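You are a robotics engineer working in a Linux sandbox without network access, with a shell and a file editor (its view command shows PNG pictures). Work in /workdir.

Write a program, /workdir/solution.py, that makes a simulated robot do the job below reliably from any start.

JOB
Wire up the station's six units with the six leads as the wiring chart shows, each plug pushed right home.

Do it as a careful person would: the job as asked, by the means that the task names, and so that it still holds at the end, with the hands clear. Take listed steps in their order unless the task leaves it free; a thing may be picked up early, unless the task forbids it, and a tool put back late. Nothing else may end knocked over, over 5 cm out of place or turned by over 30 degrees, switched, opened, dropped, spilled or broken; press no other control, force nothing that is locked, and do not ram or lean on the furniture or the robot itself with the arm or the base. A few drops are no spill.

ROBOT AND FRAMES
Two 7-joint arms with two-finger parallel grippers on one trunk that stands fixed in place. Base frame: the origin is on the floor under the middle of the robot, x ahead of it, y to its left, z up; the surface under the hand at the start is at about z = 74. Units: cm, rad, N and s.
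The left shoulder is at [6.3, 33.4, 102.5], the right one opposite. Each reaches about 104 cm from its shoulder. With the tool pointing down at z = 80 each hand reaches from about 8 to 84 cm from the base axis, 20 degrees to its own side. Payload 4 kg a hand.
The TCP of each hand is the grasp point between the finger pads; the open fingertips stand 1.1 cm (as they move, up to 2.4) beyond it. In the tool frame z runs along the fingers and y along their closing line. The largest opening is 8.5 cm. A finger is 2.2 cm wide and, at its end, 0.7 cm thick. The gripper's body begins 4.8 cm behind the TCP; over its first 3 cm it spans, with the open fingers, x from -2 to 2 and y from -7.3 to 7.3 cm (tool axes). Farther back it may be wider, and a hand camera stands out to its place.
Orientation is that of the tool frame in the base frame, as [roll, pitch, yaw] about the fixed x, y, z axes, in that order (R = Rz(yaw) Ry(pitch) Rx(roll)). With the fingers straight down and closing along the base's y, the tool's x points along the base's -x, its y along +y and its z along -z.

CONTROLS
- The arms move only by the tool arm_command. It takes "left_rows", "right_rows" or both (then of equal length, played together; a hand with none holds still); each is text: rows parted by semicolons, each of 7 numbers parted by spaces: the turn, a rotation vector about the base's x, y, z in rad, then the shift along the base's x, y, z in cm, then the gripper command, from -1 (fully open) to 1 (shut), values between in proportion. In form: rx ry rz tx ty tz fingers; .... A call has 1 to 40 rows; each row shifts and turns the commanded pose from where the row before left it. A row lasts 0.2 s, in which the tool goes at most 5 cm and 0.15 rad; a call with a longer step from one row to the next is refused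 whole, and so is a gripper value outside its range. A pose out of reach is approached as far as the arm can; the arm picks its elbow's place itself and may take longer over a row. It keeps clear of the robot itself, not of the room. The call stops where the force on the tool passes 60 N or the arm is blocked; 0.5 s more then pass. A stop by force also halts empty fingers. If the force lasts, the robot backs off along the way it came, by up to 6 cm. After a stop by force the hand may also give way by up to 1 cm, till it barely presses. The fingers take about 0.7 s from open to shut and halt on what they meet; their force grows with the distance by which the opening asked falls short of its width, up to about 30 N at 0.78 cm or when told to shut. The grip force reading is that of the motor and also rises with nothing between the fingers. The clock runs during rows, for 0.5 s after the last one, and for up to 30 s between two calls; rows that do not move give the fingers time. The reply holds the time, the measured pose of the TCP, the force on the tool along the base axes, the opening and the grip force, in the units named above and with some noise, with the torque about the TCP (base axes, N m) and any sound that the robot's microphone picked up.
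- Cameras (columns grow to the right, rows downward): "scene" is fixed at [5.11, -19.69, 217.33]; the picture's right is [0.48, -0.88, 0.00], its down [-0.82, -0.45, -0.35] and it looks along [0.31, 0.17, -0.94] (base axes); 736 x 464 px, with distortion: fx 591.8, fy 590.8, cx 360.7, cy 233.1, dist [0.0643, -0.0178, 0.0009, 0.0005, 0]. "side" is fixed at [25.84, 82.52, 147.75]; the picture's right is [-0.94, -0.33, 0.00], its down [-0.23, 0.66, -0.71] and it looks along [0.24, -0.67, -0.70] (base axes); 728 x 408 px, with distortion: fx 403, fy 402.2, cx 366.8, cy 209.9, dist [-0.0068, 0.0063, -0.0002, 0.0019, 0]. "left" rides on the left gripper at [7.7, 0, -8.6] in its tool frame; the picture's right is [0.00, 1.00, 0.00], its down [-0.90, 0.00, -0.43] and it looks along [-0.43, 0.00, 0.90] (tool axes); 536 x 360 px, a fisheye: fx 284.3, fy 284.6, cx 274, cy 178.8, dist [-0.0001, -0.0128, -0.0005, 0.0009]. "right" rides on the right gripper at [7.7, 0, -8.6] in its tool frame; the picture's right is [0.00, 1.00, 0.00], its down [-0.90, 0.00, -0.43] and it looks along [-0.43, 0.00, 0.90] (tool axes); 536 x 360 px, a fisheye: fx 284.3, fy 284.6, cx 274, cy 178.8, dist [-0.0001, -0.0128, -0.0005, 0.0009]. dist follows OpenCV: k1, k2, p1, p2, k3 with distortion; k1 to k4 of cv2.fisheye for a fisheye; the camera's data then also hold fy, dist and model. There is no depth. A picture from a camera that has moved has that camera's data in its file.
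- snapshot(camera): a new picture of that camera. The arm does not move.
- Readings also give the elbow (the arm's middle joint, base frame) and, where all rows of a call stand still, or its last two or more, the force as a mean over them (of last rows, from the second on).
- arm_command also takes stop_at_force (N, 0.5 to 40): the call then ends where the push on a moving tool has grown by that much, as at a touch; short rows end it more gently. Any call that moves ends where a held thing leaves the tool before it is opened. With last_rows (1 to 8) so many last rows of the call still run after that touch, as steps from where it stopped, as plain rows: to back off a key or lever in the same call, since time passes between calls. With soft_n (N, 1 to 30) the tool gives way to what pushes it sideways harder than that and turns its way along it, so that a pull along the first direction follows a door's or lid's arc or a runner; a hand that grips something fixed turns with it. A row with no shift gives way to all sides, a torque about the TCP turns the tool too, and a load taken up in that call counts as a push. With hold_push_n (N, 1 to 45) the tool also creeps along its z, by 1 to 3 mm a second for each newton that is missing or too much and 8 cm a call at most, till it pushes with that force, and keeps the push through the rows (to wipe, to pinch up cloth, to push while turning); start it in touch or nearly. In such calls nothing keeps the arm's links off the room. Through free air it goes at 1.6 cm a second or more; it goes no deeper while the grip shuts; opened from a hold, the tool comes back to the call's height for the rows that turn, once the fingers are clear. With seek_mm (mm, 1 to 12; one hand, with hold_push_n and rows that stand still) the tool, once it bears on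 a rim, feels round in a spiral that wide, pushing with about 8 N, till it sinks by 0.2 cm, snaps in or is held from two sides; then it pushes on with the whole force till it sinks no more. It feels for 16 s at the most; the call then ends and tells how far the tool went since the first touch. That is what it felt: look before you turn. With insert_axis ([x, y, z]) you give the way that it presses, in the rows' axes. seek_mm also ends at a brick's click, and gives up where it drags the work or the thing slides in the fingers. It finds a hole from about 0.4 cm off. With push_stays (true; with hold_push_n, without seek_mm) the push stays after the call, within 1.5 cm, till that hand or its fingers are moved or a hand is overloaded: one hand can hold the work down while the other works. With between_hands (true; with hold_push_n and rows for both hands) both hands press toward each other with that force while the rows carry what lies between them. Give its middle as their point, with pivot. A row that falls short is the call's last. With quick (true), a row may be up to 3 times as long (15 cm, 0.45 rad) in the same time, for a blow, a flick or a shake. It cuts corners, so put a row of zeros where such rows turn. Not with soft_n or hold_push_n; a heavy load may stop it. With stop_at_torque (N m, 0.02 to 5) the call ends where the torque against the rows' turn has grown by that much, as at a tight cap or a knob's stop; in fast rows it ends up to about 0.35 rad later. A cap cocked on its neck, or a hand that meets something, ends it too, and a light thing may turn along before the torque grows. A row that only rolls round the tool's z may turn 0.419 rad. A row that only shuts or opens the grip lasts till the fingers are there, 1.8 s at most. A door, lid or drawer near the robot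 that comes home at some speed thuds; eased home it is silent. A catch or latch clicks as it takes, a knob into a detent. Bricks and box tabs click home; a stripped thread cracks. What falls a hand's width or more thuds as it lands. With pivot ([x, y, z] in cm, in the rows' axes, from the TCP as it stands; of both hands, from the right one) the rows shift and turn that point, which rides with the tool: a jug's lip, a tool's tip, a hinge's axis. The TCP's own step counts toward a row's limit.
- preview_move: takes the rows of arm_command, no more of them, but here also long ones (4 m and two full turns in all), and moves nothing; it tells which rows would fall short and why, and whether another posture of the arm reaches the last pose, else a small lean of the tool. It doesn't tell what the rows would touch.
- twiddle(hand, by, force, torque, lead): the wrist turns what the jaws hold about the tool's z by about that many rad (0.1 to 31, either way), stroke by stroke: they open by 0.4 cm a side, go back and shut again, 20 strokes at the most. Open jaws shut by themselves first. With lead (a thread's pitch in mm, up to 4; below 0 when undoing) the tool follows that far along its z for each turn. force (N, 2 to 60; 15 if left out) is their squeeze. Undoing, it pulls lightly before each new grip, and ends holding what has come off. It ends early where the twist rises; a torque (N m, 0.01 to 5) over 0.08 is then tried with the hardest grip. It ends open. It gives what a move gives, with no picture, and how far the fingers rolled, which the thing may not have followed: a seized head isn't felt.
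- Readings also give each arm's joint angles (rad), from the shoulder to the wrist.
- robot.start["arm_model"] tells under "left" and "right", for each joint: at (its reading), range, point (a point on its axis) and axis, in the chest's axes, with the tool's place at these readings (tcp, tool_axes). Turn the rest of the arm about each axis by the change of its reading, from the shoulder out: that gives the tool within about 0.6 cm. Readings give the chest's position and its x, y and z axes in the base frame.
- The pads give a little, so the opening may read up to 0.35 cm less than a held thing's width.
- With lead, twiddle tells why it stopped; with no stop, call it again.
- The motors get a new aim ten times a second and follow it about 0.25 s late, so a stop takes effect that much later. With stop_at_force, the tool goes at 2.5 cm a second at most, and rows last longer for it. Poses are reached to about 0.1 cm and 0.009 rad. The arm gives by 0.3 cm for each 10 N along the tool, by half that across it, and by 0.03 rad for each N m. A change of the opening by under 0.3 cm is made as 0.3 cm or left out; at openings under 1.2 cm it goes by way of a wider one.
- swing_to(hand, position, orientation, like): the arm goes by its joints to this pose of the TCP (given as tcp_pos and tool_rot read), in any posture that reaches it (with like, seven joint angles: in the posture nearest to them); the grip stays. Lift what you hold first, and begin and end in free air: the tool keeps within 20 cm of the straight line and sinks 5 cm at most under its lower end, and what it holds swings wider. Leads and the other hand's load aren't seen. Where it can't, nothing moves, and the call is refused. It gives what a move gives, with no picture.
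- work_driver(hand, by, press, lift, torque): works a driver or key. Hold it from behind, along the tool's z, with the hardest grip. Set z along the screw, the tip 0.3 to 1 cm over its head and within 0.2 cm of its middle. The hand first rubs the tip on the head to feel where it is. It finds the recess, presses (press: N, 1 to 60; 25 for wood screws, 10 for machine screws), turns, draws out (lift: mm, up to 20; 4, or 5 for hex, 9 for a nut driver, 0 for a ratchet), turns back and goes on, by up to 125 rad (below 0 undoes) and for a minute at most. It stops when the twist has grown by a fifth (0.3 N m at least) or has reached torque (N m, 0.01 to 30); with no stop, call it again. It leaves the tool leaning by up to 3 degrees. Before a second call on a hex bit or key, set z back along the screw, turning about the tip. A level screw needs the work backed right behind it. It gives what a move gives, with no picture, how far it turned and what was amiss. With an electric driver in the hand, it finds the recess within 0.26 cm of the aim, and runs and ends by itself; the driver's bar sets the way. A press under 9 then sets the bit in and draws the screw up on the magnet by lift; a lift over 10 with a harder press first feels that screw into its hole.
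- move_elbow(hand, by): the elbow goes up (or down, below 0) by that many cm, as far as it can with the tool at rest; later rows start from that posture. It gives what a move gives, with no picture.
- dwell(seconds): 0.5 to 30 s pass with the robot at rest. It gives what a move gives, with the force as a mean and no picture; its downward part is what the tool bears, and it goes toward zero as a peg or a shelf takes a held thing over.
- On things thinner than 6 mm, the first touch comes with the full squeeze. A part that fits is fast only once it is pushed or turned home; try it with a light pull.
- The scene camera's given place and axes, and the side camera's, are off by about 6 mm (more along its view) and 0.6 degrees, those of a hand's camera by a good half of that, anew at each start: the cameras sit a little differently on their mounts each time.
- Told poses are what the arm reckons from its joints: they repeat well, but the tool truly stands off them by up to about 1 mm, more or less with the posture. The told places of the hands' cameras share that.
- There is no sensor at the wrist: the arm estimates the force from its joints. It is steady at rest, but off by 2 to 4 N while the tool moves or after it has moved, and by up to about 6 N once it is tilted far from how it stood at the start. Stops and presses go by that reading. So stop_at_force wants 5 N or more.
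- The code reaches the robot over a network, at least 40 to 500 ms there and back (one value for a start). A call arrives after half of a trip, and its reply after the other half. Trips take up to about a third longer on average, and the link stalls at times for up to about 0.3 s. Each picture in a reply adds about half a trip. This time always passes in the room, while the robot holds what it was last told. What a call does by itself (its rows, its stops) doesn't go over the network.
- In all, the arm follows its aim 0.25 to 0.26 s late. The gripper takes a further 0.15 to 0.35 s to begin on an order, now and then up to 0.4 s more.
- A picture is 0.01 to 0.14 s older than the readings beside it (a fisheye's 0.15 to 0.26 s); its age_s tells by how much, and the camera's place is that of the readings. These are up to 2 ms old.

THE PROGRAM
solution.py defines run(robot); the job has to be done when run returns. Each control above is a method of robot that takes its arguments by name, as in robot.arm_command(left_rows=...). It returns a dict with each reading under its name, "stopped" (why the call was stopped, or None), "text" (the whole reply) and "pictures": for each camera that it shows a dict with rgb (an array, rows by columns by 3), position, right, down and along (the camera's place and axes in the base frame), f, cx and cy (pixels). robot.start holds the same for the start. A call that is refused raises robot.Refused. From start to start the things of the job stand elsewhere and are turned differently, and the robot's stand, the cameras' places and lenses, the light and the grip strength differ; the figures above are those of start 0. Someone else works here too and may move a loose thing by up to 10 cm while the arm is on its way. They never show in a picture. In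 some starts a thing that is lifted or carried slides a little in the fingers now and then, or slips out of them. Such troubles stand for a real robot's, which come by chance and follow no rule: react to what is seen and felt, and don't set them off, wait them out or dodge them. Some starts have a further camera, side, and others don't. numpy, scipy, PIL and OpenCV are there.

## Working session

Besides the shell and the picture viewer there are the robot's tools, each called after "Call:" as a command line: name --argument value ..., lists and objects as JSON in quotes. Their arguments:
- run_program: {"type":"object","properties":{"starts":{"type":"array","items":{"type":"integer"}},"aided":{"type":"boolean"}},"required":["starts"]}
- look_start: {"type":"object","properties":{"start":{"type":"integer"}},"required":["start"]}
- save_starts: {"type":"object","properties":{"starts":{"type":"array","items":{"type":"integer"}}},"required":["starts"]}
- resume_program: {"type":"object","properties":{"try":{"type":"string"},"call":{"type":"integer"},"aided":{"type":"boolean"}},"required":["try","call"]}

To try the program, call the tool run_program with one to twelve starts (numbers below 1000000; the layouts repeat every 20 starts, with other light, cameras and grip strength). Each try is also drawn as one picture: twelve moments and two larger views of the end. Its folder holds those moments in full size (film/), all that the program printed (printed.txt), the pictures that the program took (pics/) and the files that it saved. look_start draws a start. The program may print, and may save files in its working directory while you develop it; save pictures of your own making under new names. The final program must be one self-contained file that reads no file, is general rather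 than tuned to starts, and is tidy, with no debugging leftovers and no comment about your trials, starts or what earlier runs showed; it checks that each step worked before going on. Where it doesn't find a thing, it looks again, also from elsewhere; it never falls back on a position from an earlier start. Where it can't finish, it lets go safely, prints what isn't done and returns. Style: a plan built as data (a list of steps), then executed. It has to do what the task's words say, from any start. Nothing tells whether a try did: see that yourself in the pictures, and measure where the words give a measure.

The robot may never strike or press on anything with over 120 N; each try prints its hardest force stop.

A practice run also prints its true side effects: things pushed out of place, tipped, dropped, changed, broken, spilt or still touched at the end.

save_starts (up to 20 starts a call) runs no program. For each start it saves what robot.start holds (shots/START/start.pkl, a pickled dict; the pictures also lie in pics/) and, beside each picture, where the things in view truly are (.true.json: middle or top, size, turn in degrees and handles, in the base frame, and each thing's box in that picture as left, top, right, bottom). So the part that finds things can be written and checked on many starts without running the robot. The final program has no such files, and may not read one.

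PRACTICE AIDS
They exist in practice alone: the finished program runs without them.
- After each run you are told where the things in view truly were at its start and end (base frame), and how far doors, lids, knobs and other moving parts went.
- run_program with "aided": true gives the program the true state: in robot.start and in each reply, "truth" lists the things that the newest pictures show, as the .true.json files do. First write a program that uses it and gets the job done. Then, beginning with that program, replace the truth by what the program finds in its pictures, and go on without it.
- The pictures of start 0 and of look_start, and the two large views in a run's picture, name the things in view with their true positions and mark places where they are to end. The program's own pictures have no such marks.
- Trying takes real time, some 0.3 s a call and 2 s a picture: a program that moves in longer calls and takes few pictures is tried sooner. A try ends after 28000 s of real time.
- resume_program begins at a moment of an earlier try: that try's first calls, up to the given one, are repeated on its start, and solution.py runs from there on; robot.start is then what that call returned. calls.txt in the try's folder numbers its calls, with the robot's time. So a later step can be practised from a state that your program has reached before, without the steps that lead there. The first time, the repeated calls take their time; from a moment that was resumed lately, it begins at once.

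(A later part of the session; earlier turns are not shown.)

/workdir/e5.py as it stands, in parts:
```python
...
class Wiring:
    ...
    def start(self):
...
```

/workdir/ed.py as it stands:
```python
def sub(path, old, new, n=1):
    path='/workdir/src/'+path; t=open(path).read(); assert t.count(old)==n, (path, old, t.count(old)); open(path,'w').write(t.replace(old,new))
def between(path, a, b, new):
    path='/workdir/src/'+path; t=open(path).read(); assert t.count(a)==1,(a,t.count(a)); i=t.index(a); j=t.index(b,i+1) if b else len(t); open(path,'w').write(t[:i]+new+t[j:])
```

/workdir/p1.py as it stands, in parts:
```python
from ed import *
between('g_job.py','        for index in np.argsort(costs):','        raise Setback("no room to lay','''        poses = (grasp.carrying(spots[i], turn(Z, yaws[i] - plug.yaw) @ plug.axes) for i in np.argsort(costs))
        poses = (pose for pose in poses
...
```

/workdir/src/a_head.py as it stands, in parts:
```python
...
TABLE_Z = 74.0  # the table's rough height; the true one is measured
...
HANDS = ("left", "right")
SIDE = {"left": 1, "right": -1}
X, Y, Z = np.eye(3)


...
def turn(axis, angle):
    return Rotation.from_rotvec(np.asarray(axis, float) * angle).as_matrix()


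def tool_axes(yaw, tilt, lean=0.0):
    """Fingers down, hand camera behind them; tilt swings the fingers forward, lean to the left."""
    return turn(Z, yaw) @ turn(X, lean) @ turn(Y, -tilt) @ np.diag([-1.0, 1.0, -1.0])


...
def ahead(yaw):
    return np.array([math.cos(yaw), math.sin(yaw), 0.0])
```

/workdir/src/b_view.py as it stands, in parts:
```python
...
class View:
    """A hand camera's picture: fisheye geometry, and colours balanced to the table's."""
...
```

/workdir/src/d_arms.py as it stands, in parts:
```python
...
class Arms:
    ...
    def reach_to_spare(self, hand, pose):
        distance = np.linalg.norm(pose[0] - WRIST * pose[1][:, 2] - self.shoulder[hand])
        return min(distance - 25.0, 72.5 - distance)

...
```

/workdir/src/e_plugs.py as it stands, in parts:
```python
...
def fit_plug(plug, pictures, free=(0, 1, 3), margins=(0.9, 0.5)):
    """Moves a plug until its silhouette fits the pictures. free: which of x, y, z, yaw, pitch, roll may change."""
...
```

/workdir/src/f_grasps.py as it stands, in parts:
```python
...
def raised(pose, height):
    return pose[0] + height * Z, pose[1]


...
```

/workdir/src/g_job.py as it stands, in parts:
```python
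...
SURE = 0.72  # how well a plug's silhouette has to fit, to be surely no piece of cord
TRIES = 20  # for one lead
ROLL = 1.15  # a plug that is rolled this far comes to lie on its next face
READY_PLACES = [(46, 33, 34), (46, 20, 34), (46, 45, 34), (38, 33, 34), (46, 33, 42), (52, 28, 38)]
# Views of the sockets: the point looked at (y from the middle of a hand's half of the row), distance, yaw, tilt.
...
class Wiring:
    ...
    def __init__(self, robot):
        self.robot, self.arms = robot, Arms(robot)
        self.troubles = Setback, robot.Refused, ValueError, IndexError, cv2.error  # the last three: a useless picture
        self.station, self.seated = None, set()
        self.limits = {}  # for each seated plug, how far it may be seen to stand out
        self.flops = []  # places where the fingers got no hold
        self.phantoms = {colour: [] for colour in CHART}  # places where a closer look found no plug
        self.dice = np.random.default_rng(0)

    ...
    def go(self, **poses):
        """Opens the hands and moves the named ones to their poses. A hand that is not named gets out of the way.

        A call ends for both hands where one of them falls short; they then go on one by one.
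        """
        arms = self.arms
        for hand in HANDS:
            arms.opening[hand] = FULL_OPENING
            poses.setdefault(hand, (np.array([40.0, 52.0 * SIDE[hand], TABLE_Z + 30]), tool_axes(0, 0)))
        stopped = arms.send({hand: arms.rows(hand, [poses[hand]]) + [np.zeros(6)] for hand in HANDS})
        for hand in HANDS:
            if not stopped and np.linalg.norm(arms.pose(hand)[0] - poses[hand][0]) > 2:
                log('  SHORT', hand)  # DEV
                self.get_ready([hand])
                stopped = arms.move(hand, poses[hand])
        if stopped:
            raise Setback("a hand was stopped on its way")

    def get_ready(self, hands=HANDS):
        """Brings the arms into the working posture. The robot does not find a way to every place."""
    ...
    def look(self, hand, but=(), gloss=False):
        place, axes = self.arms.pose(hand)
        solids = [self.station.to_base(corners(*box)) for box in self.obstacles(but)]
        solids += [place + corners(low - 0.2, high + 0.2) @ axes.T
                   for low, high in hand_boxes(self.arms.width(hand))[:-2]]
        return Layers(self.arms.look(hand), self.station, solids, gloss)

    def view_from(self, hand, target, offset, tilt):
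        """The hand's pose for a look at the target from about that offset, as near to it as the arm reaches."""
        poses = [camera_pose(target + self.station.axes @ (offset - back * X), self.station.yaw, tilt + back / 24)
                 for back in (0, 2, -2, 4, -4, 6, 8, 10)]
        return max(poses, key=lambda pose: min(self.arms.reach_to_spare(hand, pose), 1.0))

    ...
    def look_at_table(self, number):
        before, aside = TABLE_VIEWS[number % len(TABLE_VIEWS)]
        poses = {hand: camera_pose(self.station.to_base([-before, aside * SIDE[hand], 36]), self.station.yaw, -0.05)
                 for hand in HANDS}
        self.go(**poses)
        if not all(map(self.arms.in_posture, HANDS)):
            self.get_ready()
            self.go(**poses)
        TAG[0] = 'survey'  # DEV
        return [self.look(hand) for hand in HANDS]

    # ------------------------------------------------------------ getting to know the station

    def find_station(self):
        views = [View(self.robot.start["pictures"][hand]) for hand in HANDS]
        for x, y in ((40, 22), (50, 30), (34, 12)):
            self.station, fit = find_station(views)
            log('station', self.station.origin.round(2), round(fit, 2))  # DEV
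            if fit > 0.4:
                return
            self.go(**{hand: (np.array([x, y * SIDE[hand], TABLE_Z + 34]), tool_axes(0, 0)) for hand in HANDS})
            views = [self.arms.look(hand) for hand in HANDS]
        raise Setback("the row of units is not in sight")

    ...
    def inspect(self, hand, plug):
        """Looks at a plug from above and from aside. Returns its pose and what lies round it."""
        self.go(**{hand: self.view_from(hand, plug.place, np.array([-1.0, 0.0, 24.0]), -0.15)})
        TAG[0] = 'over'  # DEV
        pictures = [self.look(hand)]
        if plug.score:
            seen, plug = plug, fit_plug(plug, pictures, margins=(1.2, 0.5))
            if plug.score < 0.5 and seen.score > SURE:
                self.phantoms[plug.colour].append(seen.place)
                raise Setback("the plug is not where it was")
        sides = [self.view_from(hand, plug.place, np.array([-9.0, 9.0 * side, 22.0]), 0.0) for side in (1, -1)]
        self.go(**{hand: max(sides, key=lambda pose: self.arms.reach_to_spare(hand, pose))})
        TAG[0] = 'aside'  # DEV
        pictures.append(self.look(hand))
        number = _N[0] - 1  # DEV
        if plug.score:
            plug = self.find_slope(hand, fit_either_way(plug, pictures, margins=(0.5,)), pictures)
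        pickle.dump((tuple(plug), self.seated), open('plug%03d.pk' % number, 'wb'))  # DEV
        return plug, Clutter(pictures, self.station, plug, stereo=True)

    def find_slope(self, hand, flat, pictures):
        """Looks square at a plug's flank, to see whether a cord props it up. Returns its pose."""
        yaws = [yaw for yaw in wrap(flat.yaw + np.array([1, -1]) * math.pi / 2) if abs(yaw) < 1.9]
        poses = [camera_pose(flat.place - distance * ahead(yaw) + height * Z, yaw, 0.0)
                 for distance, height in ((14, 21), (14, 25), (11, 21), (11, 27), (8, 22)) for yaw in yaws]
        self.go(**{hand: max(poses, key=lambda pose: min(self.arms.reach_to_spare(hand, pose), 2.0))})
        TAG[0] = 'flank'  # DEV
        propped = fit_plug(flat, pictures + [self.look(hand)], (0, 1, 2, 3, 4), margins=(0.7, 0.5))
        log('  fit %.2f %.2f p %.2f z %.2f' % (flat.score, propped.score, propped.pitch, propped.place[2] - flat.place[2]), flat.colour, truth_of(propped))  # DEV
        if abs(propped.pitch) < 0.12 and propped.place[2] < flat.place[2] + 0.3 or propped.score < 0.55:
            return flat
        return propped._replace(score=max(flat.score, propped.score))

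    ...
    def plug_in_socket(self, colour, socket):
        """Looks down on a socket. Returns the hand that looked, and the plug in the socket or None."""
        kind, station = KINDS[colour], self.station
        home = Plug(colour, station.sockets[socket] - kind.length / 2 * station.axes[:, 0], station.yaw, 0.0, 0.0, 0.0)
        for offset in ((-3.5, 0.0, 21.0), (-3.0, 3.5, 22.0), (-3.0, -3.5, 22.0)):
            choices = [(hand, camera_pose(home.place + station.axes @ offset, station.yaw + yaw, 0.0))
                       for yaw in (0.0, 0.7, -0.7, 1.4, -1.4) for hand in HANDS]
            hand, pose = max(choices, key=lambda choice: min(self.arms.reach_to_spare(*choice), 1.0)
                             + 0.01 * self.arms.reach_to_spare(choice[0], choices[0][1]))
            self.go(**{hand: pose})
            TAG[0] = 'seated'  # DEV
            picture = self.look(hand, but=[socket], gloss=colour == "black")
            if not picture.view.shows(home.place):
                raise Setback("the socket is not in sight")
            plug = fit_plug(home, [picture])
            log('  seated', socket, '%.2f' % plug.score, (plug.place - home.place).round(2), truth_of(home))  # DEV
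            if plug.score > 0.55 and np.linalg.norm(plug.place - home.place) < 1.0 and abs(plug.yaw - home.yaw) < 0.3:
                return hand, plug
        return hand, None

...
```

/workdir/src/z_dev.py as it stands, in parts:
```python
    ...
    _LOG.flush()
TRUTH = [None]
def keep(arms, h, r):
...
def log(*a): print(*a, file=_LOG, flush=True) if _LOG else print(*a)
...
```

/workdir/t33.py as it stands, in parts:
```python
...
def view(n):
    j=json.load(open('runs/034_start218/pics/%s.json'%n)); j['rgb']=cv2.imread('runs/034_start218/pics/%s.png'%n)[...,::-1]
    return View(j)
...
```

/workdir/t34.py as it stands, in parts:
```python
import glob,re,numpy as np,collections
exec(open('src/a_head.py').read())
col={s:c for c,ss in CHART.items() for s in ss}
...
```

View /workdir/v.png

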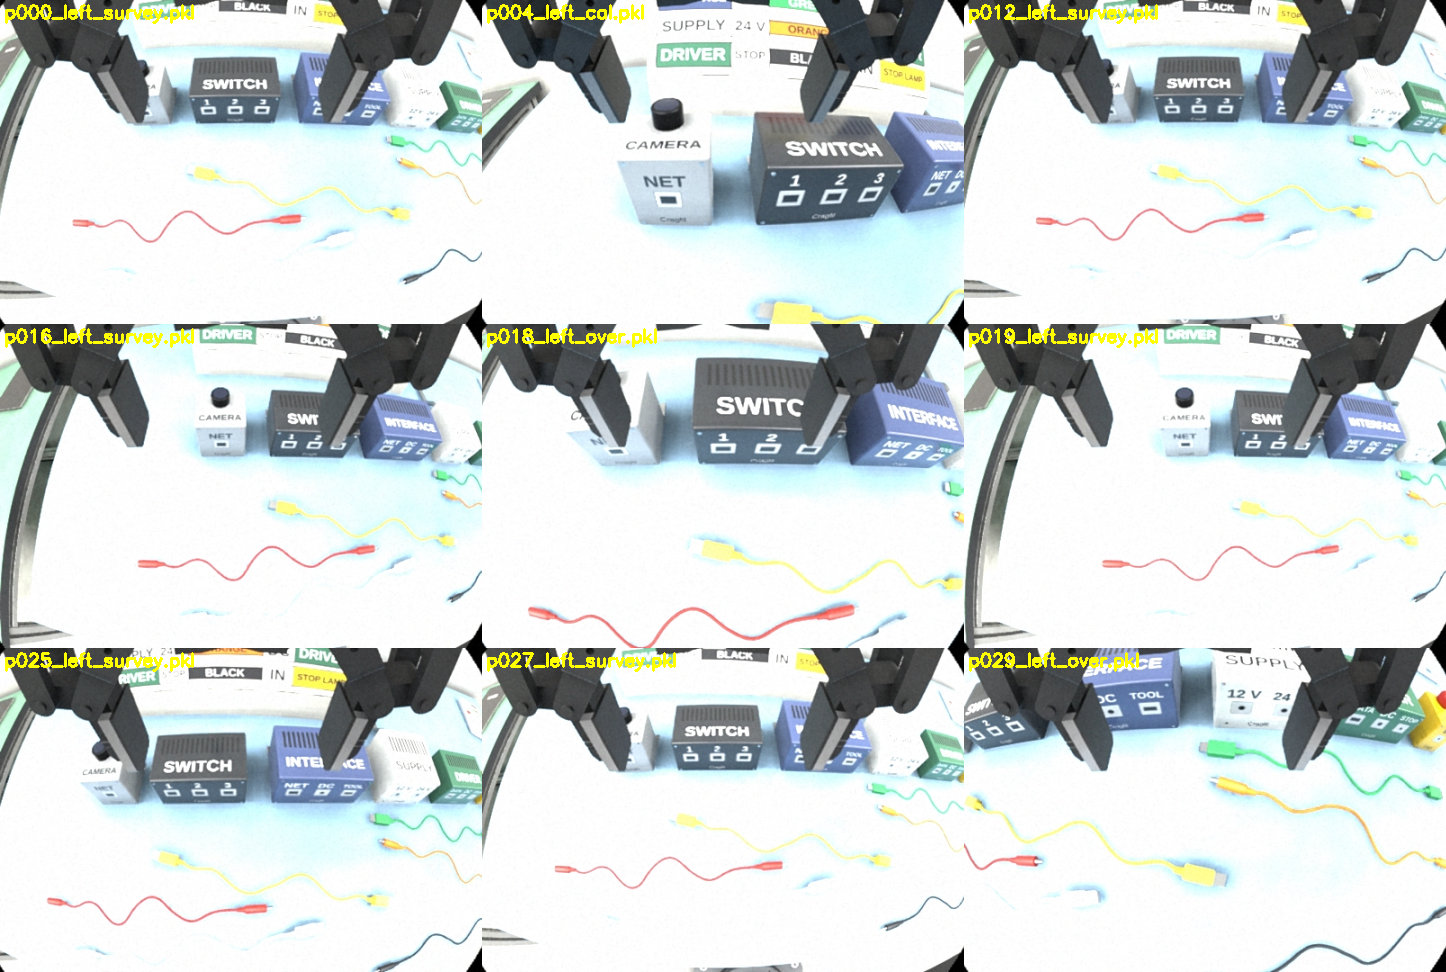

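```bash
cd /workdir && cp -r src old/src_055 && cat > /tmp/e.py <<'E'
from ed import *
sub('a_head.py','SIDE = {"left": 1, "right": -1}\n','SIDE = {"left": 1, "right": -1}\nOTHER = {"left": "right", "right": "left"}\n')
sub('g_job.py','''        self.station, self.seated = None, set()
''','''        self.station, self.seated = None, set()
        self.dazzled = None  # the hand whose camera is too overexposed to tell the leads from the table
''')
sub('g_job.py','''            poses.setdefault(hand, (np.array([40.0, 52.0 * SIDE[hand], TABLE_Z + 30]), tool_axes(0, 0)))
''','''            x, y, z = PARKED_FAR if hand == self.dazzled else PARKED
            poses.setdefault(hand, (np.array([x, y * SIDE[hand], TABLE_Z + z]), tool_axes(0, 0)))
''')
sub('g_job.py','READY_PLACES = [','PARKED, PARKED_FAR = (40, 52, 30), (26, 56, 38)\nREADY_PLACES = [')
sub('g_job.py','''    def view_from(self''','''    def look_from(self, hand, pose, target, **options):
        """A picture of the target from this pose of a hand.

        For a dazzled camera the other one stands in, with the pose swung about the target until that arm reaches it.
        """
        if hand == self.dazzled:
            hand, poses = OTHER[hand], []
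            axis = ahead(math.atan2(*(self.arms.shoulder[hand] - target)[1::-1]) + math.pi / 2)
            for angle in np.arange(0, 1.0, 0.05):
                place, axes = target + turn(axis, angle) @ (pose[0] - target), turn(axis, angle) @ pose[1]
                poses.append(raised((place, axes), max(self.station.origin[2] + 14 - place[2], 0)))
            pose = max(poses, key=lambda pose: min(self.arms.reach_to_spare(hand, pose), 3.0))
            log('  stand-in', pose[0].round(1), 'tilt %.2f spare %.1f' % (math.acos(-pose[1][2, 2]), self.arms.reach_to_spare(hand, pose)))  # DEV
        self.go(**{hand: pose})
        return self.look(hand, **options)

    def view_from(self''')
sub('g_job.py','''        self.go(**poses)
        if not all(map(self.arms.in_posture, HANDS)):
            self.get_ready()
            self.go(**poses)
        TAG[0] = 'survey'  # DEV
''','''        self.go(**poses)
        if not all(map(self.arms.in_posture, HANDS)):
            self.get_ready()
            self.go(**poses)
        TAG[0] = 'survey'  # DEV
        if self.dazzled:
            return [self.look_from(hand, pose, pose[0] - 27 * Z) for hand, pose in poses.items()]
''')
sub('g_job.py','''        views = [View(self.robot.start["pictures"][hand]) for hand in HANDS]
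''','''        views = [View(self.robot.start["pictures"][hand]) for hand in HANDS]
        self.dazzled = next((hand for hand, view in zip(HANDS, views) if view.table[1] > GLARE), None)
        self.dazzled = self.dazzled or FORCE[0]  # DEV
''')
sub('g_job.py','TRIES = 20','GLARE = 235  # a table that is brighter than this in a picture leaves no room for white\nTRIES = 20')
sub('z_dev.py','TRUTH = [None]','TRUTH = [None]; FORCE = [None]')
sub('g_job.py','''        self.go(**{hand: self.view_from(hand, plug.place, np.array([-1.0, 0.0, 24.0]), -0.15)})
        TAG[0] = 'over'  # DEV
        pictures = [self.look(hand)]
''','''        above = self.view_from(hand, plug.place, np.array([-1.0, 0.0, 24.0]), -0.15)
        TAG[0] = 'over'  # DEV
        pictures = [self.look_from(hand, above, plug.place)]
''')
sub('g_job.py','''        self.go(**{hand: max(sides, key=lambda pose: self.arms.reach_to_spare(hand, pose))})
        TAG[0] = 'aside'  # DEV
        pictures.append(self.look(hand))
''','''        aside = max(sides, key=lambda pose: self.arms.reach_to_spare(hand, pose))
        TAG[0] = 'aside'  # DEV
        pictures.append(self.look_from(hand, aside, plug.place))
''')
sub('g_job.py','''        self.go(**{hand: max(poses, key=lambda pose: min(self.arms.reach_to_spare(hand, pose), 2.0))})
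        TAG[0] = 'flank'  # DEV
        propped = fit_plug(flat, pictures + [self.look(hand)], (0, 1, 2, 3, 4), margins=(0.7, 0.5))
''','''        pose = max(poses, key=lambda pose: min(self.arms.reach_to_spare(hand, pose), 2.0))
        TAG[0] = 'flank'  # DEV
        pictures = pictures + [self.look_from(hand, pose, flat.place)]
        propped = fit_plug(flat, pictures, (0, 1, 2, 3, 4), margins=(0.7, 0.5))
''')
sub('g_job.py','''            self.go(**{hand: pose})
            TAG[0] = 'seated'  # DEV
            picture = self.look(hand, but=[socket], gloss=colour == "black")
''','''            TAG[0] = 'seated'  # DEV
            picture = self.look_from(hand, pose, home.place, but=[socket], gloss=colour == "black")
''')
E
PYTHONPATH=. python3 /tmp/e.py; sed -n '/def check(self/,/def take_stock/p' src/g_job.py
```

```text
    def check(self, colour, socket):
        """Makes sure that the plug has snapped in and is still right home; if not, straightens and presses it.

        Returns whether it is home in the end.
        """
        for presses, pitch in enumerate((0.0, 0.05, -0.05)):
            hand, plug = self.plug_in_socket(colour, socket)
            if plug is None:
                self.seated.discard(socket)
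                return False
            out = (self.station.sockets[socket] - plug.place) @ self.station.axes[:, 0] - plug.kind.length / 2
            if out < self.limits[socket]:
                self.limits[socket] = min(self.limits[socket], out + PLAY)
                return True
            plug = plug._replace(place=plug.place - 2 * pitch * Z, pitch=pitch)
            grasp = body_grasps(plug, plug.place[2] - plug.kind.height / 2 - 0.2)[0]._replace(hand=hand)
            self.take(grasp)
            self.arms.move(hand, self.at_socket(grasp, socket, out), spin=0.04)
            self.arms.move(hand, self.at_socket(grasp, socket, -3.3), step=0.25, stop_at_force=PUSH + 4 * presses)
            log('  pressed', 'snap' in self.arms.sounds); mark(colour[0] + '!p')  # DEV
            self.release(hand, grasp.opening)
            self.limits[socket] = HOME_GAP if self.arms.heard("snap") else self.limits[socket] + PLAY / 2
        return False

    def take_stock(self):
```

```bash
cd /workdir && wc -l src/* && cat build.py
```

```text
  102 src/a_head.py
   78 src/b_view.py
  115 src/c_station.py
  139 src/d_arms.py
  274 src/e_plugs.py
  159 src/f_grasps.py
  755 src/g_job.py
   26 src/z_dev.py
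 1648 total
import sys,glob,re
files=sorted(glob.glob('/workdir/src/*.py'))
final='final' in sys.argv
out=''
for f in files:
    if final and 'z_dev' in f: continue
    t=open(f).read().rstrip()+'\n\n\n'
    if final: t=''.join(l for l in t.splitlines(True) if not l.rstrip().endswith('# DEV'))
    out+=t
for f in sys.argv[1:]:
    if f!='final': out+=open(f).read()
open('/workdir/solution.py','w').write(out.rstrip()+'\n')
compile(out,'solution.py','exec'); print(len(out.splitlines()),'lines')
```

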